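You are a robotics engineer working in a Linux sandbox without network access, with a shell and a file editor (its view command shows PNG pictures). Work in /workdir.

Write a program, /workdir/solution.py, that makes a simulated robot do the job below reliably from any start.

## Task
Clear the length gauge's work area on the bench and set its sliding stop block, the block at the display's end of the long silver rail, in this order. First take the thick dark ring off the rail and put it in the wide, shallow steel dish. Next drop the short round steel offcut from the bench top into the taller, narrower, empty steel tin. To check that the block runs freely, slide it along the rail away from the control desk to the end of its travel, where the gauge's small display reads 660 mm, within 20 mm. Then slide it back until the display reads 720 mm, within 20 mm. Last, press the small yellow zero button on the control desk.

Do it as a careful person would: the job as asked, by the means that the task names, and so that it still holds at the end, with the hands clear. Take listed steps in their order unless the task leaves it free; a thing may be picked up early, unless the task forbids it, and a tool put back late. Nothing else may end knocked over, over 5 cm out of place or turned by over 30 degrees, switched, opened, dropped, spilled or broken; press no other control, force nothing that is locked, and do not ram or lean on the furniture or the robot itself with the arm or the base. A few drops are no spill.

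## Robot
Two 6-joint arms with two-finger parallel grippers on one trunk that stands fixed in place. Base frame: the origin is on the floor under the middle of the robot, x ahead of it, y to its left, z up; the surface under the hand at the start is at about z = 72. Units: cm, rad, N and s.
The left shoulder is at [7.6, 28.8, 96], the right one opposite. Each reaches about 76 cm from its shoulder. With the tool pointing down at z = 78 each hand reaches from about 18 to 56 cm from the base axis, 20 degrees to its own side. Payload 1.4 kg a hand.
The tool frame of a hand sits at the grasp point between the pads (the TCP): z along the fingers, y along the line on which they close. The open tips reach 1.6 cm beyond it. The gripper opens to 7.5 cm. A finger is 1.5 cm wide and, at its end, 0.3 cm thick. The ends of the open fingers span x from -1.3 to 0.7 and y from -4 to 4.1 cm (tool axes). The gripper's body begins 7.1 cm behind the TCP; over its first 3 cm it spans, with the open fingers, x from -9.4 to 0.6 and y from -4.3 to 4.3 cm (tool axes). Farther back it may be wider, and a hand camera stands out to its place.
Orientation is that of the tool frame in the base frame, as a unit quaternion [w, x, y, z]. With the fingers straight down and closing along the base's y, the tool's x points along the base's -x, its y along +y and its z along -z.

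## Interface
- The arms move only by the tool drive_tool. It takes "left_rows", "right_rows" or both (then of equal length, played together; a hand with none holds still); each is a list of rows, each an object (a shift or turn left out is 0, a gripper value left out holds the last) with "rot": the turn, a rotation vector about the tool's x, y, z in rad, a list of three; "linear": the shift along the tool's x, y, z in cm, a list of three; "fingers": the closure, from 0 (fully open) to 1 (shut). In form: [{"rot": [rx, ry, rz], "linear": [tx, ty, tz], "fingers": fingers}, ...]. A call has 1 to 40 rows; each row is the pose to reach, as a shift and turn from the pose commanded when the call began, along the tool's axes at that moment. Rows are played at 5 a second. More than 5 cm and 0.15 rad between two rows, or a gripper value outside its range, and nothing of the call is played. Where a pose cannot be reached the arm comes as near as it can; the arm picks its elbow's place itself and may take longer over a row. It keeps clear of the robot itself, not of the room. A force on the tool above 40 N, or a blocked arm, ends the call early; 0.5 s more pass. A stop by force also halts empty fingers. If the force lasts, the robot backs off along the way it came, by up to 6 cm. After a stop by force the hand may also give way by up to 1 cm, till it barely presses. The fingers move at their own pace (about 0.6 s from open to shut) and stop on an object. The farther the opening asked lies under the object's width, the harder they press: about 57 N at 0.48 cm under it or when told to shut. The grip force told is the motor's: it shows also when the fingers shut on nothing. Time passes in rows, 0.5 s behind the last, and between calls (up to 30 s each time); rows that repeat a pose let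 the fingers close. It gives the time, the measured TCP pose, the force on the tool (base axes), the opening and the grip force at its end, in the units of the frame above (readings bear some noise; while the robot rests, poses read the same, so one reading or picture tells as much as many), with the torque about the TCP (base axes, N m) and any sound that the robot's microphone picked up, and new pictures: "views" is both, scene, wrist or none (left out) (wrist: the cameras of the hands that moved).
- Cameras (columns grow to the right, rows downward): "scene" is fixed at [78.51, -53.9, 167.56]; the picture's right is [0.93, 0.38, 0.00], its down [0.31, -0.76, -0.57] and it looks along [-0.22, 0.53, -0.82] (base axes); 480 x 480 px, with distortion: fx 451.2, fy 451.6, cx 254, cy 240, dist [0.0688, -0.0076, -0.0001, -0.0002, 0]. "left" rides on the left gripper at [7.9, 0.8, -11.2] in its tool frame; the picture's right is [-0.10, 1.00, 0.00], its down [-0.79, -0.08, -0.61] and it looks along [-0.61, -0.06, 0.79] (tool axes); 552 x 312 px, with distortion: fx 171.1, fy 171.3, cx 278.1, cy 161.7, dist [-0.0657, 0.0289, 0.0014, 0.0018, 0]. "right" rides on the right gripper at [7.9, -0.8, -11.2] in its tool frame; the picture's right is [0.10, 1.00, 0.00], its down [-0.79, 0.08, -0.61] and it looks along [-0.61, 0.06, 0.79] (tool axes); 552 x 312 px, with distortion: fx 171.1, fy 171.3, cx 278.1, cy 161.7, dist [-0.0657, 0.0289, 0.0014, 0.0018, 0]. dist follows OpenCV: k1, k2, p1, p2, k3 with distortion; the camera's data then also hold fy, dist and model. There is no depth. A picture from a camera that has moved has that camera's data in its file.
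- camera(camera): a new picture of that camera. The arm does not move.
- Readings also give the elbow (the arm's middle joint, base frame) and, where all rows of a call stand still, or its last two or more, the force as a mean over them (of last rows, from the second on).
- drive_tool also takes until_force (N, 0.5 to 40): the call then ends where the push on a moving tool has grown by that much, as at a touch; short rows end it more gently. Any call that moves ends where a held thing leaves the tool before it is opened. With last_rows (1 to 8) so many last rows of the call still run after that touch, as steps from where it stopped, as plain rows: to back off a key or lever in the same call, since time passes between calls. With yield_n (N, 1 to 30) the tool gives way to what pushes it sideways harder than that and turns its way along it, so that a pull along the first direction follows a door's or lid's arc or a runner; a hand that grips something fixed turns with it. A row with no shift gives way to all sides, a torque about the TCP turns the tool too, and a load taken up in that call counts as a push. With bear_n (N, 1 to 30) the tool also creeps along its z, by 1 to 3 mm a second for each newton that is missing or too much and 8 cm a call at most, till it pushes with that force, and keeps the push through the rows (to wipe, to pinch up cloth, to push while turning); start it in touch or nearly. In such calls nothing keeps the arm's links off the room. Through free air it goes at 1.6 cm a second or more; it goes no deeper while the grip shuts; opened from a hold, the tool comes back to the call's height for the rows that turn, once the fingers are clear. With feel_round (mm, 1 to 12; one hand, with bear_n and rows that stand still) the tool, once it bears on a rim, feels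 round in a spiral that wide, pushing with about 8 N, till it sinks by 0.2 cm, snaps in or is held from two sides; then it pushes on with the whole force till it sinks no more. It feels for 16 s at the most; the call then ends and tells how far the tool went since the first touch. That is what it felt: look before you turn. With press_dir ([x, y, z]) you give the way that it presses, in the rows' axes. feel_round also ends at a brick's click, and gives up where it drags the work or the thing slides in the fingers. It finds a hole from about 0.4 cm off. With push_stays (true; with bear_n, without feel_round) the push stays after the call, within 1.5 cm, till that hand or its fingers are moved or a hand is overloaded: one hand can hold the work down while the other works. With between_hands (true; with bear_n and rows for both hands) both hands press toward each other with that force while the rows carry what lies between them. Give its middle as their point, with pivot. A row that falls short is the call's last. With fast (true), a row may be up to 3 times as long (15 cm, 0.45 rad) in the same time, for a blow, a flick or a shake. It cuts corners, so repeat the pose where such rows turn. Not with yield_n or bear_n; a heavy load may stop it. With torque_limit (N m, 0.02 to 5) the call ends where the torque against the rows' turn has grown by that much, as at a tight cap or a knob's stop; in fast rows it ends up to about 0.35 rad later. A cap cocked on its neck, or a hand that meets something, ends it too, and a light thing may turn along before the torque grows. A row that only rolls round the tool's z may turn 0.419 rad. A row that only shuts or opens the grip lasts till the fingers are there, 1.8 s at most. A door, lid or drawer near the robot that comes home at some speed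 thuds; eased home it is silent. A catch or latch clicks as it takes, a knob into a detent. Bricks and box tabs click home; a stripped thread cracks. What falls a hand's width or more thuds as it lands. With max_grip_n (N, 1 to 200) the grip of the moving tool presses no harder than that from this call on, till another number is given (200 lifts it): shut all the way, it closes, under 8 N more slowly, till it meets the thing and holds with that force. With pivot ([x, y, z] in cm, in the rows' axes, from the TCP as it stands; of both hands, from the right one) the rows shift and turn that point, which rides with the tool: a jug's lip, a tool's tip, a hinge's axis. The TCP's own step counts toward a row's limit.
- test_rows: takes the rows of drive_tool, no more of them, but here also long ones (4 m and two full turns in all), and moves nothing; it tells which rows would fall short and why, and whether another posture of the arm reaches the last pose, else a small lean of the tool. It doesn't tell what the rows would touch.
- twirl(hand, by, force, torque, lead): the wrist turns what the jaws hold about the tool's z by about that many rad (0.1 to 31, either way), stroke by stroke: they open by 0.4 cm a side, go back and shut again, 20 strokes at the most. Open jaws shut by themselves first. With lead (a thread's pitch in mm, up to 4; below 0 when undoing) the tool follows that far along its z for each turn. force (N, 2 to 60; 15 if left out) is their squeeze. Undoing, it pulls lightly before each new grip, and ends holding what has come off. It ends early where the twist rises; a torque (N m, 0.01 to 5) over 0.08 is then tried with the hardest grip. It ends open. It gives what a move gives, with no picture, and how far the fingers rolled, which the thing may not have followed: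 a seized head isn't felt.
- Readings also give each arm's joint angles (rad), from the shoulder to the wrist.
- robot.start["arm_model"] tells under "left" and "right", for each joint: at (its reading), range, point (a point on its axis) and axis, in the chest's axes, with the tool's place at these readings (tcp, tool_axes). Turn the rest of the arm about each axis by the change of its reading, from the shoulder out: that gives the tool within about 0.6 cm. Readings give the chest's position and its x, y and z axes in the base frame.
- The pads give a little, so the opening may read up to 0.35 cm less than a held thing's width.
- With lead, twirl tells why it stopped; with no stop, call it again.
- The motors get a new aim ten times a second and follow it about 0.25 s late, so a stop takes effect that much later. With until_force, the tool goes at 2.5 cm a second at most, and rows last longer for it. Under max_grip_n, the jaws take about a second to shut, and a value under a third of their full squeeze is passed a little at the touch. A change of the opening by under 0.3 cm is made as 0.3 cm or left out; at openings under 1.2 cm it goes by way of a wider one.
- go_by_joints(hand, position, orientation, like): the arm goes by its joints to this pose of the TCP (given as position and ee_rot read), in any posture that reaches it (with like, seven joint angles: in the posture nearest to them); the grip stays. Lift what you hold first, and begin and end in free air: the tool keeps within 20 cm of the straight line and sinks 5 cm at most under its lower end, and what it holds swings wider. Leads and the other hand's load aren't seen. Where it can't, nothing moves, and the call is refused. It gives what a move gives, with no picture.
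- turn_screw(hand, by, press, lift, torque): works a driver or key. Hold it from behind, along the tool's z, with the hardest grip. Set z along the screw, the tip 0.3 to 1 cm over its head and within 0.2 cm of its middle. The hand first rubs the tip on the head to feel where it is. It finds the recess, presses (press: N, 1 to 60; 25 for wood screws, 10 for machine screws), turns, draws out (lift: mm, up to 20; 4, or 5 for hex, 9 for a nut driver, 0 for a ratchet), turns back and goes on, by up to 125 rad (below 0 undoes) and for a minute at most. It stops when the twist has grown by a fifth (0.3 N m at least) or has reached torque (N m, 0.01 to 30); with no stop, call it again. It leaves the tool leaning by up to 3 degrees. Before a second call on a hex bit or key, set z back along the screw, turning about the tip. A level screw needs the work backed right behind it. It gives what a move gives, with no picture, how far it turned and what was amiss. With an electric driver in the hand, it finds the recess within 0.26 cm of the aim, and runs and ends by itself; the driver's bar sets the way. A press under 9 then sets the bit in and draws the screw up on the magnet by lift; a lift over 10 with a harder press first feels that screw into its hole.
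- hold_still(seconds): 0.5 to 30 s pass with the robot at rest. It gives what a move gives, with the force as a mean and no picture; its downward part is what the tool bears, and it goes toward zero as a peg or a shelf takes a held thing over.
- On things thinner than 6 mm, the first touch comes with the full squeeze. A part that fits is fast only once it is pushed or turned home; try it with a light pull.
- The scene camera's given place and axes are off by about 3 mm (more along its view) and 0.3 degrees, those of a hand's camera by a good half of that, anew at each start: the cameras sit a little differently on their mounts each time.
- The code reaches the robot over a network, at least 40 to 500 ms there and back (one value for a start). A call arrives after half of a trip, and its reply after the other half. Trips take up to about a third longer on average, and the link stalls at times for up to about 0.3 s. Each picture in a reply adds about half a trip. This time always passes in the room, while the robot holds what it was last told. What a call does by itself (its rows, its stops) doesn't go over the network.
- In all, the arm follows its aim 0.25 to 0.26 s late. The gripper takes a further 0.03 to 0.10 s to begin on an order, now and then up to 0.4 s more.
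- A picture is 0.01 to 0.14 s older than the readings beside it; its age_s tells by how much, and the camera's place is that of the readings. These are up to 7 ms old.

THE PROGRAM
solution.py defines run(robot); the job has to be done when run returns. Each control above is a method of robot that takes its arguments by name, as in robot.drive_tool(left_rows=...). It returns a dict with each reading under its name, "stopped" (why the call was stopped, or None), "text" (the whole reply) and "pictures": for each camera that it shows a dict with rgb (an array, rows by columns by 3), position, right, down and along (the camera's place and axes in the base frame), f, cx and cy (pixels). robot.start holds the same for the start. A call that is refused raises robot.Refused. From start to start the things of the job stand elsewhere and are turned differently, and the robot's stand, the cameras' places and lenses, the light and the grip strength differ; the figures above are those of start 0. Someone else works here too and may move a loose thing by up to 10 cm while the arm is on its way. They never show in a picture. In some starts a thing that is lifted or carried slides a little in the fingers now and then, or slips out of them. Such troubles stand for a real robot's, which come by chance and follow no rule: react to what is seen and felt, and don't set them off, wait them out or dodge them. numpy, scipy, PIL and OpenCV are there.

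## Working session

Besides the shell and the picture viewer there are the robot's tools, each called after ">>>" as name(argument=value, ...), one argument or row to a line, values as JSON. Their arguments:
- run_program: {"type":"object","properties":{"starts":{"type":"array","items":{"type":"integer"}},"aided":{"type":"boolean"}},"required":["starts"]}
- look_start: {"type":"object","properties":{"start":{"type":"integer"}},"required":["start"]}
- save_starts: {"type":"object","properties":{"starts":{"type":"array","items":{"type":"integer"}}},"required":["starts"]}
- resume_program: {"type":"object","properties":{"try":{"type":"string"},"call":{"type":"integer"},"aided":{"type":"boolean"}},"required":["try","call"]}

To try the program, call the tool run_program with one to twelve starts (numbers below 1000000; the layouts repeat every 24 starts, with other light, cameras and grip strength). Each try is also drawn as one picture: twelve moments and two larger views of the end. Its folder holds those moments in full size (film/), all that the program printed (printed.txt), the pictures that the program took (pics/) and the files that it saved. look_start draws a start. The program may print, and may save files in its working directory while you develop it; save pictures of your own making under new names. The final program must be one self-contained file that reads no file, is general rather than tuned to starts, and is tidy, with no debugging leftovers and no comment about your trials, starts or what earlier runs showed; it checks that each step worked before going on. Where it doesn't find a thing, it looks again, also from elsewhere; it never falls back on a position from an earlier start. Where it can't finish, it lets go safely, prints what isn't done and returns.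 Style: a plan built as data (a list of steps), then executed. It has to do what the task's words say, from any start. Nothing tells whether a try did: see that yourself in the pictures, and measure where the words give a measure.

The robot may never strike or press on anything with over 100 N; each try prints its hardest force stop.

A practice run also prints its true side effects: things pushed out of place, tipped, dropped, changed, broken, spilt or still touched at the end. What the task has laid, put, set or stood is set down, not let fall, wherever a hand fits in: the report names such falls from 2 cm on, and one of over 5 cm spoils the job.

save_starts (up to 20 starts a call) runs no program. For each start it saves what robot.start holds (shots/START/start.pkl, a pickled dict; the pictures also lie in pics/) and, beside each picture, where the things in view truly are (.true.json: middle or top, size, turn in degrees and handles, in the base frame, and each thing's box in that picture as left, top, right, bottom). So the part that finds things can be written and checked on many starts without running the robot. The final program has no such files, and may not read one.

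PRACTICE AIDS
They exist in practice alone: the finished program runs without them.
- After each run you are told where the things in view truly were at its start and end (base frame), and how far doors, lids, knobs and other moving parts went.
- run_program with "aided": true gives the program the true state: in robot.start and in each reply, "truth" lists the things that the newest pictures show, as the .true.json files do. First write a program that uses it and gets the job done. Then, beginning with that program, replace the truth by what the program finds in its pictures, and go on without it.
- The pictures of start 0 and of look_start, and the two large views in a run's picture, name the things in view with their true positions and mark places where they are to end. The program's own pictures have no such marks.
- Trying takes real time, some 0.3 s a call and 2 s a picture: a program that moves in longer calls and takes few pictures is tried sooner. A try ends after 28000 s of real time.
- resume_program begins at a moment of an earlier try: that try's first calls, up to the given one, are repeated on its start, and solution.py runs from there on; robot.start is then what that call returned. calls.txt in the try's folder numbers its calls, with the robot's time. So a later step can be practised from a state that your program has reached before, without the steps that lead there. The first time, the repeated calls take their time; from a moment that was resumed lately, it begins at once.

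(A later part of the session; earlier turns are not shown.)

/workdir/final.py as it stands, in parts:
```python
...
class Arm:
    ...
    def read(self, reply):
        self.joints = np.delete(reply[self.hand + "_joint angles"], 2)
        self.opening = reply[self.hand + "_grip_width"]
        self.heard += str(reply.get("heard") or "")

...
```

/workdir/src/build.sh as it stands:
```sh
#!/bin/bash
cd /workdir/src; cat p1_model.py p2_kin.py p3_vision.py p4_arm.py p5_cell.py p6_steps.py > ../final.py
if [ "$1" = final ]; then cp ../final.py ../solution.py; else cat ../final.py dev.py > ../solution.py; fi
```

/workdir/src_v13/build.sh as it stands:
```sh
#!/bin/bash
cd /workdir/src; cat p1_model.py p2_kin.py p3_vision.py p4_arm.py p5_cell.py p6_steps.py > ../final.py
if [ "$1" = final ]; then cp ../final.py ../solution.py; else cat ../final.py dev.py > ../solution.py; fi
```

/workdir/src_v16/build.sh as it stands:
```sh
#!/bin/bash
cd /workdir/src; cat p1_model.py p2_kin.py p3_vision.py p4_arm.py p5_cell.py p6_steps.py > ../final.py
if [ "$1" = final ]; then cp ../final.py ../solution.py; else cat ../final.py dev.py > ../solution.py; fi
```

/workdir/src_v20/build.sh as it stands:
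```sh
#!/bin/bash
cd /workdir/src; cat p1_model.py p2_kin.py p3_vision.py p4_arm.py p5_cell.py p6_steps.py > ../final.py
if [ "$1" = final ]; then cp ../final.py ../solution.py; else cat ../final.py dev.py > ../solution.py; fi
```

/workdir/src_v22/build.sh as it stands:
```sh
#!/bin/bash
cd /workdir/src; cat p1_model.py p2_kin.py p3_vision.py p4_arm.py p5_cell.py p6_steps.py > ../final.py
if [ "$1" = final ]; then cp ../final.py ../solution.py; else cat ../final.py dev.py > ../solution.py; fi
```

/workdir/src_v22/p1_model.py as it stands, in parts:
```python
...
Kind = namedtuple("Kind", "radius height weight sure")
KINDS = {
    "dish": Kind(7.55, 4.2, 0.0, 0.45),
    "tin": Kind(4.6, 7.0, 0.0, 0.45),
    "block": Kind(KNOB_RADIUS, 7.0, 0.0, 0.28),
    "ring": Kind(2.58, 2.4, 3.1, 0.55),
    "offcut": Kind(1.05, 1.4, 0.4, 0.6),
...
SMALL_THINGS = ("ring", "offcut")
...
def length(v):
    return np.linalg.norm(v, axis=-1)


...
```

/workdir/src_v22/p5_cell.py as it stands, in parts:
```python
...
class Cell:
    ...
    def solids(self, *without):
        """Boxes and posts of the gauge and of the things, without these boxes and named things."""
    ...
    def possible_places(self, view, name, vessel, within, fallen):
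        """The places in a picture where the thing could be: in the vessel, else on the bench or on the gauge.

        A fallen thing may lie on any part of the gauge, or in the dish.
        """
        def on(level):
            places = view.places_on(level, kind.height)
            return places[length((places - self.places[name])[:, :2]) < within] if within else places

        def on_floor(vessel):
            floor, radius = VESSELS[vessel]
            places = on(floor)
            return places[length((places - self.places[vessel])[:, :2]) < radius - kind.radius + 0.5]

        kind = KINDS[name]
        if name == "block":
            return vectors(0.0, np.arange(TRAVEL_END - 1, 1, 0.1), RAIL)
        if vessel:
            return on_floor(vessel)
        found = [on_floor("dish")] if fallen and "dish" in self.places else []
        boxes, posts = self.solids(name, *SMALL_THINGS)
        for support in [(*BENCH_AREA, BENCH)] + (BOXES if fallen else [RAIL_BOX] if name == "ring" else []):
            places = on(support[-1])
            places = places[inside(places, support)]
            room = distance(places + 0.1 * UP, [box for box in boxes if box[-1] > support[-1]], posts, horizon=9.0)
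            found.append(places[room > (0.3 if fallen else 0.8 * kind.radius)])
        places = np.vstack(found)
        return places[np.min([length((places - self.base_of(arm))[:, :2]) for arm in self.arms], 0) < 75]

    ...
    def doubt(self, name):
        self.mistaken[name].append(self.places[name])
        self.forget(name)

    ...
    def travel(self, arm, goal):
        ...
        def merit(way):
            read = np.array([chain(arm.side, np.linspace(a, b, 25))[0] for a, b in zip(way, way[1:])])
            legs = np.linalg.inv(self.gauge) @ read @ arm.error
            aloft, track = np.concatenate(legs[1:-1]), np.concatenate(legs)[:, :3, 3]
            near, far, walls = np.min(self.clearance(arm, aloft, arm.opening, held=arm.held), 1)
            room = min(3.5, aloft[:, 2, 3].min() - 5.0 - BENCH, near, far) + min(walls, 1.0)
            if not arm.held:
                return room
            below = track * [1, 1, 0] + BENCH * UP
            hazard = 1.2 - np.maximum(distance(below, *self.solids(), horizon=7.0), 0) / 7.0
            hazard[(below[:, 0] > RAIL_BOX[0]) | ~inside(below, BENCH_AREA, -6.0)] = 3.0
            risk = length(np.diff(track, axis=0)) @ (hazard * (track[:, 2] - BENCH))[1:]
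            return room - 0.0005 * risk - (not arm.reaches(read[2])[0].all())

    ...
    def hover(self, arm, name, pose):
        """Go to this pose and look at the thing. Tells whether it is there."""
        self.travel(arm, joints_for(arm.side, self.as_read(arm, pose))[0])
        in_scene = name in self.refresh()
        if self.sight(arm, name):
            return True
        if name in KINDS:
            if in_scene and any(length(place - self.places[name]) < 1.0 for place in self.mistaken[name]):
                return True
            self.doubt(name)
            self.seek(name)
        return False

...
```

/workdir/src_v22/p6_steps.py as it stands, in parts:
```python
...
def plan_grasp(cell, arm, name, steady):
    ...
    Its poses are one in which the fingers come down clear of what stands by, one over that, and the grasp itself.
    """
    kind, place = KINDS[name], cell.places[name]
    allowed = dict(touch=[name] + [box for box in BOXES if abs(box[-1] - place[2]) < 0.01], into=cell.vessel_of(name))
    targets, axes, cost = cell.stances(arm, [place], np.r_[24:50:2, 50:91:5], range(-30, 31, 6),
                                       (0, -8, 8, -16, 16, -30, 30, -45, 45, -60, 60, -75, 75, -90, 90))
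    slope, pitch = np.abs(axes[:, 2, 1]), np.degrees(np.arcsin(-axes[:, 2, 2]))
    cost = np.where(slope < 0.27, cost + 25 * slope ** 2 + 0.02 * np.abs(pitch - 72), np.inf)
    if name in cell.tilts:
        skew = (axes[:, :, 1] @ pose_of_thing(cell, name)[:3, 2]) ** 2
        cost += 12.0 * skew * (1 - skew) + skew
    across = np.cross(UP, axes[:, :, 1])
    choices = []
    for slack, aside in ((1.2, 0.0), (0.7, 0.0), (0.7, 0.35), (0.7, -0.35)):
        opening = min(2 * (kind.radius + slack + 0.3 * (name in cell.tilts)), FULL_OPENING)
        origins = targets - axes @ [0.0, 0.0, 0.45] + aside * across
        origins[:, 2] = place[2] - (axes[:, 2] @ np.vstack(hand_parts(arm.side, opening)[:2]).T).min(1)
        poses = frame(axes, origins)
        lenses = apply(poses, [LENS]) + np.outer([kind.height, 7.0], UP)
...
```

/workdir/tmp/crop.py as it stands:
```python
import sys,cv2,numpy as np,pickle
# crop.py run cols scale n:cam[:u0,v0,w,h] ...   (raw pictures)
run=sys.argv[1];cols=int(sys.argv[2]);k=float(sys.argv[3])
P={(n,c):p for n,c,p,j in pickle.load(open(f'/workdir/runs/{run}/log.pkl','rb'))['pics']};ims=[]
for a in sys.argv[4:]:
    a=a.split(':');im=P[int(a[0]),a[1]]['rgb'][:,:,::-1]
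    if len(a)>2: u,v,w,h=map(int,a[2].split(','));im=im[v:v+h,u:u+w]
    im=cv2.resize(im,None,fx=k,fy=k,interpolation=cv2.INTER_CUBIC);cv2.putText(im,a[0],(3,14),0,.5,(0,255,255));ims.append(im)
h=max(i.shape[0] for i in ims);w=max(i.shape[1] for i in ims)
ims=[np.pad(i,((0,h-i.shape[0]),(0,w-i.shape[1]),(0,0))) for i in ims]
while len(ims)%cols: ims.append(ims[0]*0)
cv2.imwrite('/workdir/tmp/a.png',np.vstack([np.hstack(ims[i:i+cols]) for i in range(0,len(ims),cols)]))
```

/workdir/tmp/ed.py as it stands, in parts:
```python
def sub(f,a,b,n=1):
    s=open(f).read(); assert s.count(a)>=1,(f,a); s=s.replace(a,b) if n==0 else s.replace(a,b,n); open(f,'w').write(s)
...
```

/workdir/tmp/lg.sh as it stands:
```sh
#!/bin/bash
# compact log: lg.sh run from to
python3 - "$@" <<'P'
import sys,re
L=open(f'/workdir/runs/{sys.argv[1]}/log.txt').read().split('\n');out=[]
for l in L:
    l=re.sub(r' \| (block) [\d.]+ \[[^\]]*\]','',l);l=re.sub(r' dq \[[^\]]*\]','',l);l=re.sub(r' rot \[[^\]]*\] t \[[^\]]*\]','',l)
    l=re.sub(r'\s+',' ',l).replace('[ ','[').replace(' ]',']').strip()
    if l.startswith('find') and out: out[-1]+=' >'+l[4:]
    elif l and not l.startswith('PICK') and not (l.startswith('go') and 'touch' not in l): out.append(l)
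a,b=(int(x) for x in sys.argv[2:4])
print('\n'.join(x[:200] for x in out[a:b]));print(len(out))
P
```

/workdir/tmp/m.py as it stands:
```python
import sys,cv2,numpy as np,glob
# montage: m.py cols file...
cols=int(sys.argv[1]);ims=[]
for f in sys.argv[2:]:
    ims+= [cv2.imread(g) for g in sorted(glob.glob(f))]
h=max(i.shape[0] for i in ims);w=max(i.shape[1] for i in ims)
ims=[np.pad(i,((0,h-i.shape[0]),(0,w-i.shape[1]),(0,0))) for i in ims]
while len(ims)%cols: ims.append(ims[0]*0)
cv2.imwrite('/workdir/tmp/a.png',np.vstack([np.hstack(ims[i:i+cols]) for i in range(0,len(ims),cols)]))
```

```bash
cd /workdir/src; python3 - <<'E'
exec(open('../tmp/ed.py').read())
sub('p1_model.py','''    "dish": Kind(7.55, 4.2, 0.0, 0.45),
    "tin": Kind(4.6, 7.0, 0.0, 0.45),
''','''    "tin": Kind(4.6, 7.0, 0.0, 0.45),
    "dish": Kind(7.55, 4.2, 0.0, 0.45),
''')
f='p5_cell.py'
sub(f,'''        boxes, posts = self.solids(name, *SMALL_THINGS)
''','''        boxes, posts = self.solids(name, name == "tin" and "dish", *SMALL_THINGS)
''')
sub(f,'''            if in_scene and any(length(place''','''            if in_scene and name in SMALL_THINGS and any(length(place''')
sub('p6_steps.py','''    if name in cell.tilts:
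        cell.doubt(name)
''','''    if not arm.held:
        cell.doubt(name)
''')
E
./build.sh; cd ../tmp; OMP_NUM_THREADS=1 python3 t26.py 153 222 249 238 9; python3 m.py 3 ../shots/222/pics/000_scene.png ../shots/249/pics/000_scene.png ../shots/238/pics/000_scene.png
```

```text
153 eye [ 15. -86. 109.] el 21 f 549 NOGAUGE
222 eye [-16. -81. 152.] el 44 f 497 | dish 0.53 e7.4 FALSE
249 eye [ 22.  61. 124.] el 34 f 494 | offcut 0.46 e52.9
238 eye [ 85. -15. 165.] el 40 f 602 | ring 0.51 e0.3
9 eye [  49. -103.  128.] el 24 f 667 GAUGE off 2.1 0
(array([0, 2, 1, 2, 0, 0, 0, 0]), array([10, 20, 30, 40, 50, 60, 70, 80, 90]))
```

View /workdir/tmp/a.png

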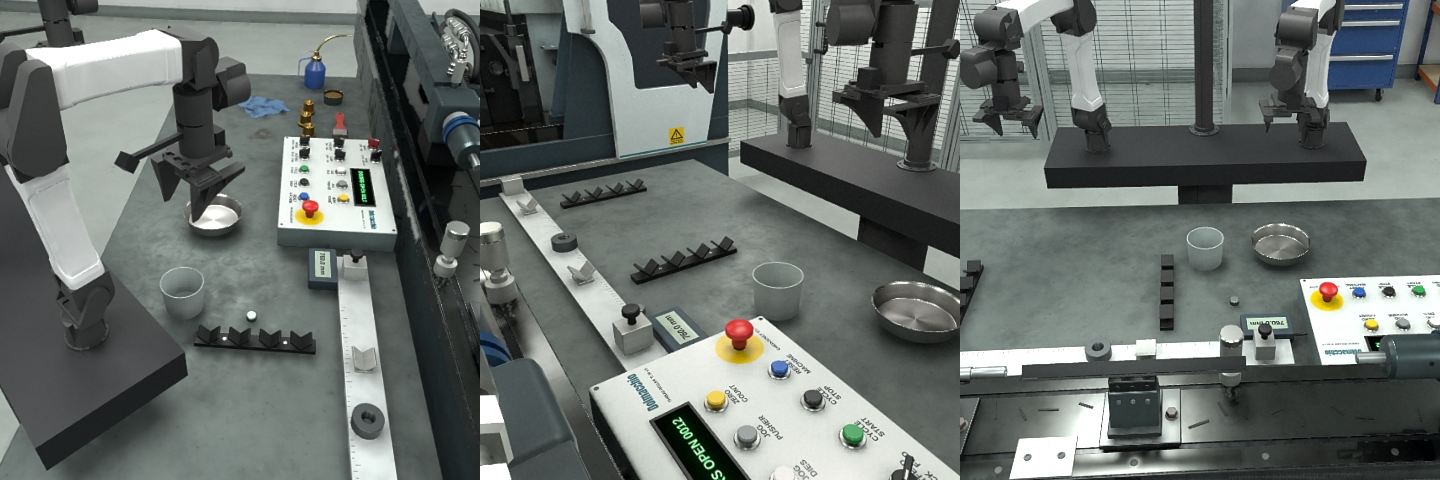

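```bash
cd /workdir; for s in 148 149 151 158 159; do echo $s $(tmp/lg.sh 023_start$s 0 200 | grep -A3 DROP | grep -E 'DROP|scene (ring|offcut)' | sed -E 's/scene [0-9]+_scene//' | cut -c1-70) $(grep -m1 -o 'dish [0-9.]* \[[^]]*\]' runs/023_start$s/log.txt); done; cd src; ./build.sh
```

```text
148 DROP at [-16.27 -21.87 84.07] ring 0.55 [-19.49 -26.77 72. 0. 0.] DROP at [-38.22 -5.49 77.87] offcut 0.20 [-22.34 -6.85 72. -0.19 0.7] | offcut 0.53 [-36.8 -60.9] dish 0.70 [-39.62 24.27 72. ]
149 DROP at [-33.67 22.11 83.68] ring 0.47 [-32.5 20.32 73.4 0.22 0.82] DROP at [-31.3 -4.25 81.94] offcut 0.14 [-9.92 -7.9 72. 0.04 0.57] | offcut 0.46 [6.1 -25.9] dish 0.69 [-34.15 20.74 72. ]
151 DROP at [-35.58 11.98 79.72] ring 0.57 [-36.25 9.98 73.4 -0.07 0.07] DROP at [-33.08 -14.47 84.99] offcut 0.67 [-26.11 -10.47 72. -0.29 0.66] dish 0.74 [-36.85 10.65 72. ]
158 DROP at [-19.41 0.35 85.82] ring 0.52 [-19.47 -5.14 72. 0. 0.04] DROP at [-31.35 -12.87 82.25] offcut 0.09 [-15.08 -8.71 72. -0.06 0.71] | offcut 0.47 [-21.3 11.5] dish 0.64 [-33.72 19.79 72. ]
159 DROP at [-13.89 -40.57 84.82] ring 0.67 [-11.02 -39.92 72. 0.03 -0.1] DROP at [-17.75 -9.9 84.46] offcut 0.23 [-18.88 -25.77 72. 0.29 0.5] | offcut 0.44 [-21.9 -55.] dish 0.75 [-39.51 14.71 72. ]
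```

>>> run_program(
  starts=[153,222,249,238],
)

```text
start 153: the program ran to its end; ended at 260 s after 104 calls; force stops 0; side effects: none; picture: runs/028_start153/film.png
truly, at the start (base frame, cm): thread ring gauge middle [71.6, -30.6, 74.8], turned 82.0 degrees; steel parts dish middle [30.3, 29.3, 74.1], turned -170.0 degrees; steel offcut middle [68.0, -0.4, 72.7], turned -90.0 degrees; scrap tin middle [46.6, 12.0, 75.5], turned 60.0 degrees; gauge jaw middle [73.0, 9.0, 76.1], slid to 0.0 (shut 0.0, open 10.0); yellow zero button middle [71.5, 31.0, 79.1], slid to -0.0 (shut 0.0, open 0.4); red emergency stop middle [63.0, 23.7, 80.9], slid to 0.0 (shut 0.0, open 0.6); blue reset button middle [61.6, 31.0, 79.1], slid to -0.0 (shut 0.0, open 0.4)
truly, at the end (base frame, cm): thread ring gauge middle [30.6, 29.8, 74.6], turned 150.0 degrees; steel parts dish middle [30.3, 29.3, 74.1], turned -170.0 degrees; scrap tin middle [46.6, 11.9, 75.5], turned 60.0 degrees; gauge jaw middle [73.0, 5.7, 76.1], slid to 3.33 (shut 0.0, open 10.0); yellow zero button middle [71.5, 31.0, 79.1], slid to -0.0 (shut 0.0, open 0.4)
truly, parts that move: gauge jaw slides from 0 (shut) to 100 (open) mm: 0 at the start, 0 to 100 on the way, 33.3 at the end; yellow zero button slides from 0 (shut) to 4 (open) mm: -0 at the start, -0 to 4 on the way, -0 at the end; red emergency stop slides from 0 (shut) to 6 (open) mm: 0 at the start, 0 to 0 on the way, 0 at the end; blue reset button slides from 0 (shut) to 4 (open) mm: -0 at the start, -0 to -0 on the way, -0 at the end; black stop button slides from 0 (shut) to 4 (open) mm: -0 at the start, -0 to -0 on the way, -0 at the end; green start button slides from 0 (shut) to 4 (open) mm: -0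 at the start, -0 to -0 on the way, -0 at the end; outfeed switch turns from 0 (shut) to 60 (open) degrees: 0 at the start, 0 to 0 on the way, 0 at the end; grey jog pusher button slides from 0 (shut) to 4 (open) mm: -0 at the start, -0 to -0 on the way, -0 at the end
calls 104 sim 260 cpu 46 MB 390

start 222: the program ran to its end; ended at 358 s after 135 calls; force stops 0; side effects: none; picture: runs/028_start222/film.png
truly, at the start (base frame, cm): thread ring gauge middle [35.7, -67.0, 74.8], turned -138.0 degrees; steel parts dish middle [49.9, -5.2, 74.1], turned -165.0 degrees; steel offcut middle [36.6, -35.9, 72.7], turned -177.0 degrees; scrap tin middle [28.2, -23.7, 75.5], turned -136.0 degrees; gauge jaw middle [61.5, -41.7, 76.1], slid to 0.0 (shut 0.0, open 10.0); yellow zero button middle [76.0, -25.1, 79.1], slid to -0.0 (shut 0.0, open 0.4); red emergency stop middle [64.8, -24.3, 80.9], slid to 0.0 (shut 0.0, open 0.6)
truly, at the end (base frame, cm): thread ring gauge middle [49.8, -5.1, 74.6], turned 37.0 degrees; steel parts dish middle [49.9, -5.2, 74.1], turned -165.0 degrees; steel offcut middle [26.9, -25.8, 73.1], turned -123.0 degrees; scrap tin middle [28.2, -23.7, 75.5], turned -136.0 degrees; gauge jaw middle [58.9, -44.3, 76.1], slid to 3.67 (shut 0.0, open 10.0); yellow zero button middle [76.0, -25.1, 79.1], slid to -0.0 (shut 0.0, open 0.4)
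truly, parts that move: gauge jaw slides from 0 (shut) to 100 (open) mm: 0 at the start, 0 to 100 on the way, 36.7 at the end; yellow zero button slides from 0 (shut) to 4 (open) mm: -0 at the start, -0 to 4 on the way, -0 at the end; red emergency stop slides from 0 (shut) to 6 (open) mm: 0 at the start, 0 to 0 on the way, 0 at the end; blue reset button slides from 0 (shut) to 4 (open) mm: -0 at the start, -0 to -0 on the way, -0 at the end; green start button slides from 0 (shut) to 4 (open) mm: -0 at the start, -0 to -0 on the way, -0 at the end; outfeed switch turns from 0 (shut) to 60 (open) degrees: 0 at the start, 0 to 0 on the way, 0 at the end; infeed switch turns from 0 (shut) to 60 (open) degrees: 0 at the start, 0 to 0 on the way, 0 at the end; black stop button slides from 0 (shut) to 4 (open) mm: -0 at the start, -0 to -0 on the way, -0 at the end
calls 135 sim 357 cpu 86 MB 407

start 249: the program ran to its end; ended at 301 s after 117 calls; force stops 0; side effects: none; picture: runs/028_start249/film.png
truly, at the start (base frame, cm): thread ring gauge middle [71.6, -30.6, 74.8], turned 82.0 degrees; steel parts dish middle [30.3, 29.3, 74.1], turned -170.0 degrees; steel offcut middle [68.0, -0.4, 72.7], turned -90.0 degrees; scrap tin middle [46.6, 12.0, 75.5], turned 60.0 degrees; gauge jaw middle [73.0, 9.0, 76.1], slid to 0.0 (shut 0.0, open 10.0); yellow zero button middle [71.5, 31.0, 79.1], slid to -0.0 (shut 0.0, open 0.4); red emergency stop middle [63.0, 23.7, 80.9], slid to 0.0 (shut 0.0, open 0.6); blue reset button middle [61.6, 31.0, 79.1], slid to -0.0 (shut 0.0, open 0.4)
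truly, at the end (base frame, cm): thread ring gauge middle [30.2, 29.6, 74.6], turned 151.0 degrees; steel parts dish middle [30.3, 29.3, 74.1], turned -170.0 degrees; scrap tin middle [46.6, 12.0, 75.5], turned 60.0 degrees; gauge jaw middle [73.0, 4.7, 76.1], slid to 4.28 (shut 0.0, open 10.0); yellow zero button middle [71.5, 31.0, 79.1], slid to -0.0 (shut 0.0, open 0.4)
truly, parts that move: gauge jaw slides from 0 (shut) to 100 (open) mm: 0 at the start, 0 to 100 on the way, 42.8 at the end; yellow zero button slides from 0 (shut) to 4 (open) mm: -0 at the start, -0 to 4 on the way, -0 at the end; red emergency stop slides from 0 (shut) to 6 (open) mm: 0 at the start, 0 to 0 on the way, 0 at the end; blue reset button slides from 0 (shut) to 4 (open) mm: -0 at the start, -0 to -0 on the way, -0 at the end; black stop button slides from 0 (shut) to 4 (open) mm: -0 at the start, -0 to -0 on the way, -0 at the end; green start button slides from 0 (shut) to 4 (open) mm: -0 at the start, -0 to -0 on the way, -0 at the end; outfeed switch turns from 0 (shut) to 60 (open) degrees: 0 at the start, 0 to 0 on the way, 0 at the end; grey jog pusher button slides from 0 (shut) to 4 (open) mm: -0 at the start, -0 to -0 on the way, -0 at the end
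calls 117 sim 301 cpu 57 MB 402

start 238: the program ran to its end; ended at 286 s after 116 calls; force stops 0; side effects: none; picture: runs/028_start238/film.png
truly, at the start (base frame, cm): thread ring gauge middle [72.2, -24.6, 74.8], turned -154.0 degrees; steel parts dish middle [38.4, 17.3, 74.1], turned -75.0 degrees; steel offcut middle [56.4, 4.4, 72.7], turned -45.0 degrees; scrap tin middle [40.2, -1.6, 75.5], turned 8.0 degrees; gauge jaw middle [73.0, 9.0, 76.1], slid to 0.0 (shut 0.0, open 10.0); yellow zero button middle [71.5, 31.0, 79.1], slid to -0.0 (shut 0.0, open 0.4); red emergency stop middle [63.0, 23.7, 80.9], slid to 0.0 (shut 0.0, open 0.6); blue reset button middle [61.6, 31.0, 79.1], slid to -0.0 (shut 0.0, open 0.4)
truly, at the end (base frame, cm): thread ring gauge middle [38.5, 17.4, 74.6], turned -90.0 degrees; steel parts dish middle [38.4, 17.3, 74.1], turned -75.0 degrees; scrap tin middle [40.2, -1.6, 75.5], turned 8.0 degrees; gauge jaw middle [73.0, 4.9, 76.1], slid to 4.12 (shut 0.0, open 10.0); yellow zero button middle [71.5, 31.0, 79.1], slid to -0.0 (shut 0.0, open 0.4)
truly, parts that move: gauge jaw slides from 0 (shut) to 100 (open) mm: 0 at the start, 0 to 100 on the way, 41.2 at the end; yellow zero button slides from 0 (shut) to 4 (open) mm: -0 at the start, -0 to 4 on the way, -0 at the end; red emergency stop slides from 0 (shut) to 6 (open) mm: 0 at the start, 0 to 0 on the way, 0 at the end; blue reset button slides from 0 (shut) to 4 (open) mm: -0 at the start, -0 to -0 on the way, -0 at the end; black stop button slides from 0 (shut) to 4 (open) mm: -0 at the start, -0 to -0 on the way, -0 at the end; green start button slides from 0 (shut) to 4 (open) mm: -0 at the start, -0 to -0 on the way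, -0 at the end; outfeed switch turns from 0 (shut) to 60 (open) degrees: 0 at the start, 0 to 0 on the way, 0 at the end; grey jog pusher button slides from 0 (shut) to 4 (open) mm: -0 at the start, -0 to -0 on the way, -0 at the end
calls 116 sim 286 cpu 53 MB 387
```

```bash
cd /workdir; tmp/lg.sh 028_start222 0 60 | grep -v '^go\|^grip' | cut -c1-140; grep -n 'go 3[0-9]\|go 4[0-9]\|go 2[0-9]\|  !' runs/023_start154/log.txt | cut -c1-130; python3 tmp/crop.py 023_start154 3 1 38:left:150,0,260,220 40:left:150,0,260,220 45:left:150,0,260,220
```

```text
scene 7_scene tin 0.72 [-36.16 -9.46 72.] | dish 0.25 [-28.3 -30.8] | ring 0.86 [-0.3 -35.4] | offcut 0.46 [-32.3 -23.5]
look 9_left q0.77 at [-68.7 33.3 94.1] > dish 0.76 [-33.9 17.59 72.] > offcut 0.45 [-47.77 17.93 72.]
look 11_left q0.57 at [-58.2 15.1 94.6] > offcut 0.43 [-27.14 7.46 72.]
look 13_left q0.61 at [-43.4 24.6 93.4] > offcut 0.82 [-21.38 -13.74 72.]
## t30 Done: find the gauge and the things
scene 16_scene tin 0.71 [-36.1 -9.4 72.] | ring 0.86 [-0.1 -35.]
scene 17_scene dish 0.24 [-28.13 -30.77 72.]
look 19_left q0.74 at [-69.2 33. 94.6] > dish 0.76 [-33.85 17.58 72.]
scene 22_scene offcut 0.82 [-20.54 -12.53 72.] | tin 0.74 [-35.1 -10.]
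look 23_right q0.81 at [-3.2 -37. 82.7] > ring 0.86 [-0.3 -35.43 73.6] > ring 0.84 [-0.26 -35.58 73.6]
look 25_right close q0.75 at [-0.5 -35.5 78.1] > ring 0.11 [-0.39 -34.14 73.6] > ring 0.58 [-0.09 -28.52 73.6] > ring 0.60 [-0.11 -28.51 73.
scene 28_scene offcut 0.82 [-20.85 -12.65 72.]
look 29_right q0.84 at [-0.1 -30.6 81.] > ring 0.29 [-0.82 -28.99 73.6] > ring 0.29 [-0.82 -28.99 73.6]
scene 31_scene ring 0.51 [-0.09 -29.03 73.6 -0.03 -0.05]
APPROACH ring None
scene 32_scene block 0.41 [0. 0.2 73.6] | tin 0.69 [-36.2 -9.4]
scene 33_scene dish 0.24 [-11.31 -11.46 72.] | ring 0.51 [-0.1 -29. 73.6 -0. -0.]
look 35_left q0.77 at [-69. 33.1 94.3] > dish 0.74 [-33.86 17.56 72.]
scene 38_scene offcut 0.82 [-20.9 -12.49 72.]
look 39_right q0.76 at [0.4 -29.6 82.4] > ring 0.79 [-0.29 -27.79 73.6 -0.13 0.06] > ring 0.79 [-0.24 -27.84 73.6 0.07 0.03]
look 42_right close q0.81 at [-0.3 -27.9 78.3] > ring 0.73 [-0.27 -28.22 73.6 0.03 0.05] > ring 0.73 [-0.26 -28.34 73.6 0.03 0.03]
APPROACH ring right t116 cost 1.3 pitch 90 yaw/roll [1. 81.] span 47.0 room [1.45 1.45] [4. 4.] open 7.5
scene 50_scene block 0.41 [0. 0.2 73.6] | tin 0.78 [-36.3 -9.5] | dish 0.63 [-34.1 18.6] | offcut 0.83 [-21.7 -12.6]
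look 51_right q0.64 at [-36.9 16.1 82.2] > dish 0.50 [-34.28 17.54 72.] > dish 0.52 [-34.26 17.51 72.]
look 54_right close q0.85 at [-34.3 17.4 79.7] > dish 0.64 [-34.24 17.66 72.] > dish 0.65 [-34.25 17.64 72.]
APPROACH dish right t145 cost 0.4 pitch 78 yaw/roll [-1. -4.] span 49.1 room [1.7] [4.] open 6.4
PUT True
look 59_right q0.74 at [-34.4 17.6 83.6] > ring 0.74 [-34.3 17.44 73.4]
LIES_IN True
## t156 Done: put the ring in the dish
scene 62_scene block 0.41 [0. 0.2 73.6] | tin 0.71 [-36.1 -9.4]
scene 63_scene offcut 0.02 [-29.27 -14.68 72. 0.13 0.07] | offcut 0.48 [-4.5 8.1]
look 65_left q0.77 at [-69.3 32.6 93.6] > offcut 0.46 [-47.78 17.66 72.]
look 67_left q0.57 at [-58.4 14.7 94.3] > offcut 0.45 [-24. 22.28 72.]
look 69_left q0.63 at [-43.9 25.3 93.5] > offcut 0.82 [-21.48 -13.75 72.]
scene 73_scene block 0.42 [0. 0.1 73.6] | offcut 0.71 [-21.6 -12.6]
look 74_right q0.66 at [-22.1 -15. 81.4] > offcut 0.83 [-21.67 -13.59 72.] > offcut 0.83 [-21.79 -13.76 72.]
look 77_right close q0.70 at [-22.7 -14.4 75.3] > offcut 0.87 [-21.61 -13.49 72.] > offcut 0.87 [-21.54 -13.51 72.]
APPROACH offcut right t210 cost 0.1 pitch 70 yaw/roll [0. 2.] span 26.6 room [1.46 1.46] [4. 4.] open 4.5
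scene 86_scene tin 0.74 [-36.11 -9.57 72.]
look 87_right q0.64 at [-37.9 -9.5 85.5] > tin 0.21 [-35.63 -10.03 72.] > tin 0.85 [-36.26 -10.87 72.] > tin 0.85 [-36.35 -11. 72.]
look 90_right close q0.77 at [-36.4 -12.2 82.2] > tin 0.74 [-36.48 -11.04 72.] > tin 0.73 [-36.5 -11.13 72.]
APPROACH tin right t233 cost 0.5 pitch 86 yaw/roll [0. -27.] span 26.3 room [1.04] [4.] open 3.1
PUT True
look 95_right q0.64 at [-36.3 -12.3 85.8] > offcut 0.40 [-34.59 -11.8 72.3] > offcut 0.33 [-41.85 -9.59 72.]
LIES_IN True
## t243 Done: drop the offcut into the tin
scene 97_scene block 0.40 [0. 0.35 73.6] | tin 0.15 [-35.4 -11.7] | tin 0.70 [-36.2 -9.3]
87
22:   go 23 right [ 19.3 -53.2 102.3] err [ 0.31 -0.59  0.81] dq [ 0.1 -0.9 -1.  -1.   0.1 -0.2]  
34:   go 32 left [42.2 15.7 76.1] err [-0.04 -0.09  0.02] dq [ 0.2 -0.1  0.1 -0.1  0.1  0.2] settle touch
35:   go 33 left [42.2 15.4 75.3] err [0.23 0.01 0.22] dq [-0.1 -0.1 -0.4  0.3 -0.1 -0.2]  touch
46:   go 42 left [41.5 17.6 75.3] err [-0.4   0.14 -0.09] dq [-0.   0.1  0.2  0.5 -0.1 -0. ]  touch
```

View /workdir/tmp/a.png

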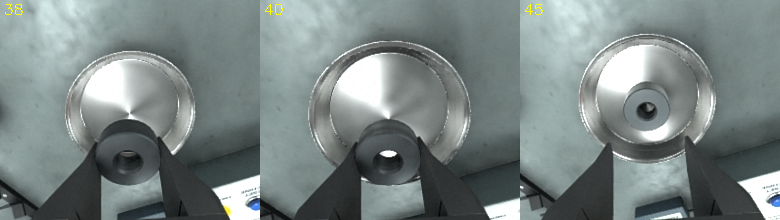

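```bash
cd /workdir; ls runs/023_start156/v0[0-5]*; tmp/lg.sh 023_start156 0 10 | cut -c1-150; grep -m3 'close' runs/023_start156/log.txt | cut -c1-30
```

```text
runs/023_start156/v004_scene.jpg
runs/023_start156/v006_left.jpg
runs/023_start156/v008_left.jpg
runs/023_start156/v010_scene.jpg
runs/023_start156/v011_scene.jpg
runs/023_start156/v013_scene.jpg
runs/023_start156/v014_right.jpg
runs/023_start156/v017_right.jpg
runs/023_start156/v028_scene.jpg
runs/023_start156/v029_scene.jpg
runs/023_start156/v031_scene.jpg
runs/023_start156/v032_left.jpg
runs/023_start156/v034_left.jpg
runs/023_start156/v040_scene.jpg
runs/023_start156/v041_left.jpg
runs/023_start156/v044_left.jpg
runs/023_start156/v049_left.jpg
runs/023_start156/v051_scene.jpg
runs/023_start156/v052_scene.jpg
runs/023_start156/v053_scene.jpg
runs/023_start156/v055_left.jpg
runs/023_start156/v057_left.jpg
scene 4_scene dish 0.64 [-32.53 15.77 72.] | tin 0.78 [-21.7 -13.2] | ring 0.81 [0.7 -36.6] | offcut 0.41 [-21.9 13.4]
look 6_left q0.74 at [-37.5 16.3 93.4] > offcut 0.43 [-25.33 -45.7 72.]
look 8_left q0.77 at [-43.1 -4.7 93.4] > offcut 0.87 [-11.77 0.85 72.]
## t17 Done: find the gauge and the things
scene 11_scene dish 0.63 [-32.55 15.5 72.] | tin 0.79 [-21.7 -13.3] | ring 0.81 [0.7 -36.7]
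scene 13_scene dish 0.62 [-32.56 15.46 72.] | tin 0.77 [-21.7 -13.2] | ring 0.79 [0.9 -36.6]
look 14_right q0.79 at [0.4 -37.6 81.7] > ring 0.67 [0.93 -36.9 73.6] > ring 0.70 [0.92 -36.91 73.6]
look 17_right close q0.80 at [0.6 -37.1 77.8] > ring 0.76 [1.15 -36.9 73.6] > ring 0.76 [1.16 -36.88 73.6]
APPROACH ring right t44 cost 1.0 pitch 40 yaw/roll [-3. 0.] span 50.5 room [4. 4.] [2.65 2.65] open 7.5
go 20 right [73.9 -21.9 76.5] err [0.12 -0.06 0.14] settle touch
69
 look 17_right close q0.80 rot
 look 34_left close q0.75 rot 
 look 44_left close q0.72 rot 
```

```bash
cd /workdir; python3 tmp/crop.py 023_start156 4 3 17:right:225,90,110,100 34:left:225,90,110,100 44:left:225,110,110,100 49:left:225,60,110,100; cp tmp/a.png tmp/b.png;  python3 tmp/crop.py 020_start101 4 3 13:right:225,90,110,100 47:right:225,90,110,100 58:right:225,110,110,100 64:right:225,40,110,100; python3 tmp/m.py 1 tmp/b.png tmp/a.png
```

```text
(no output)
```

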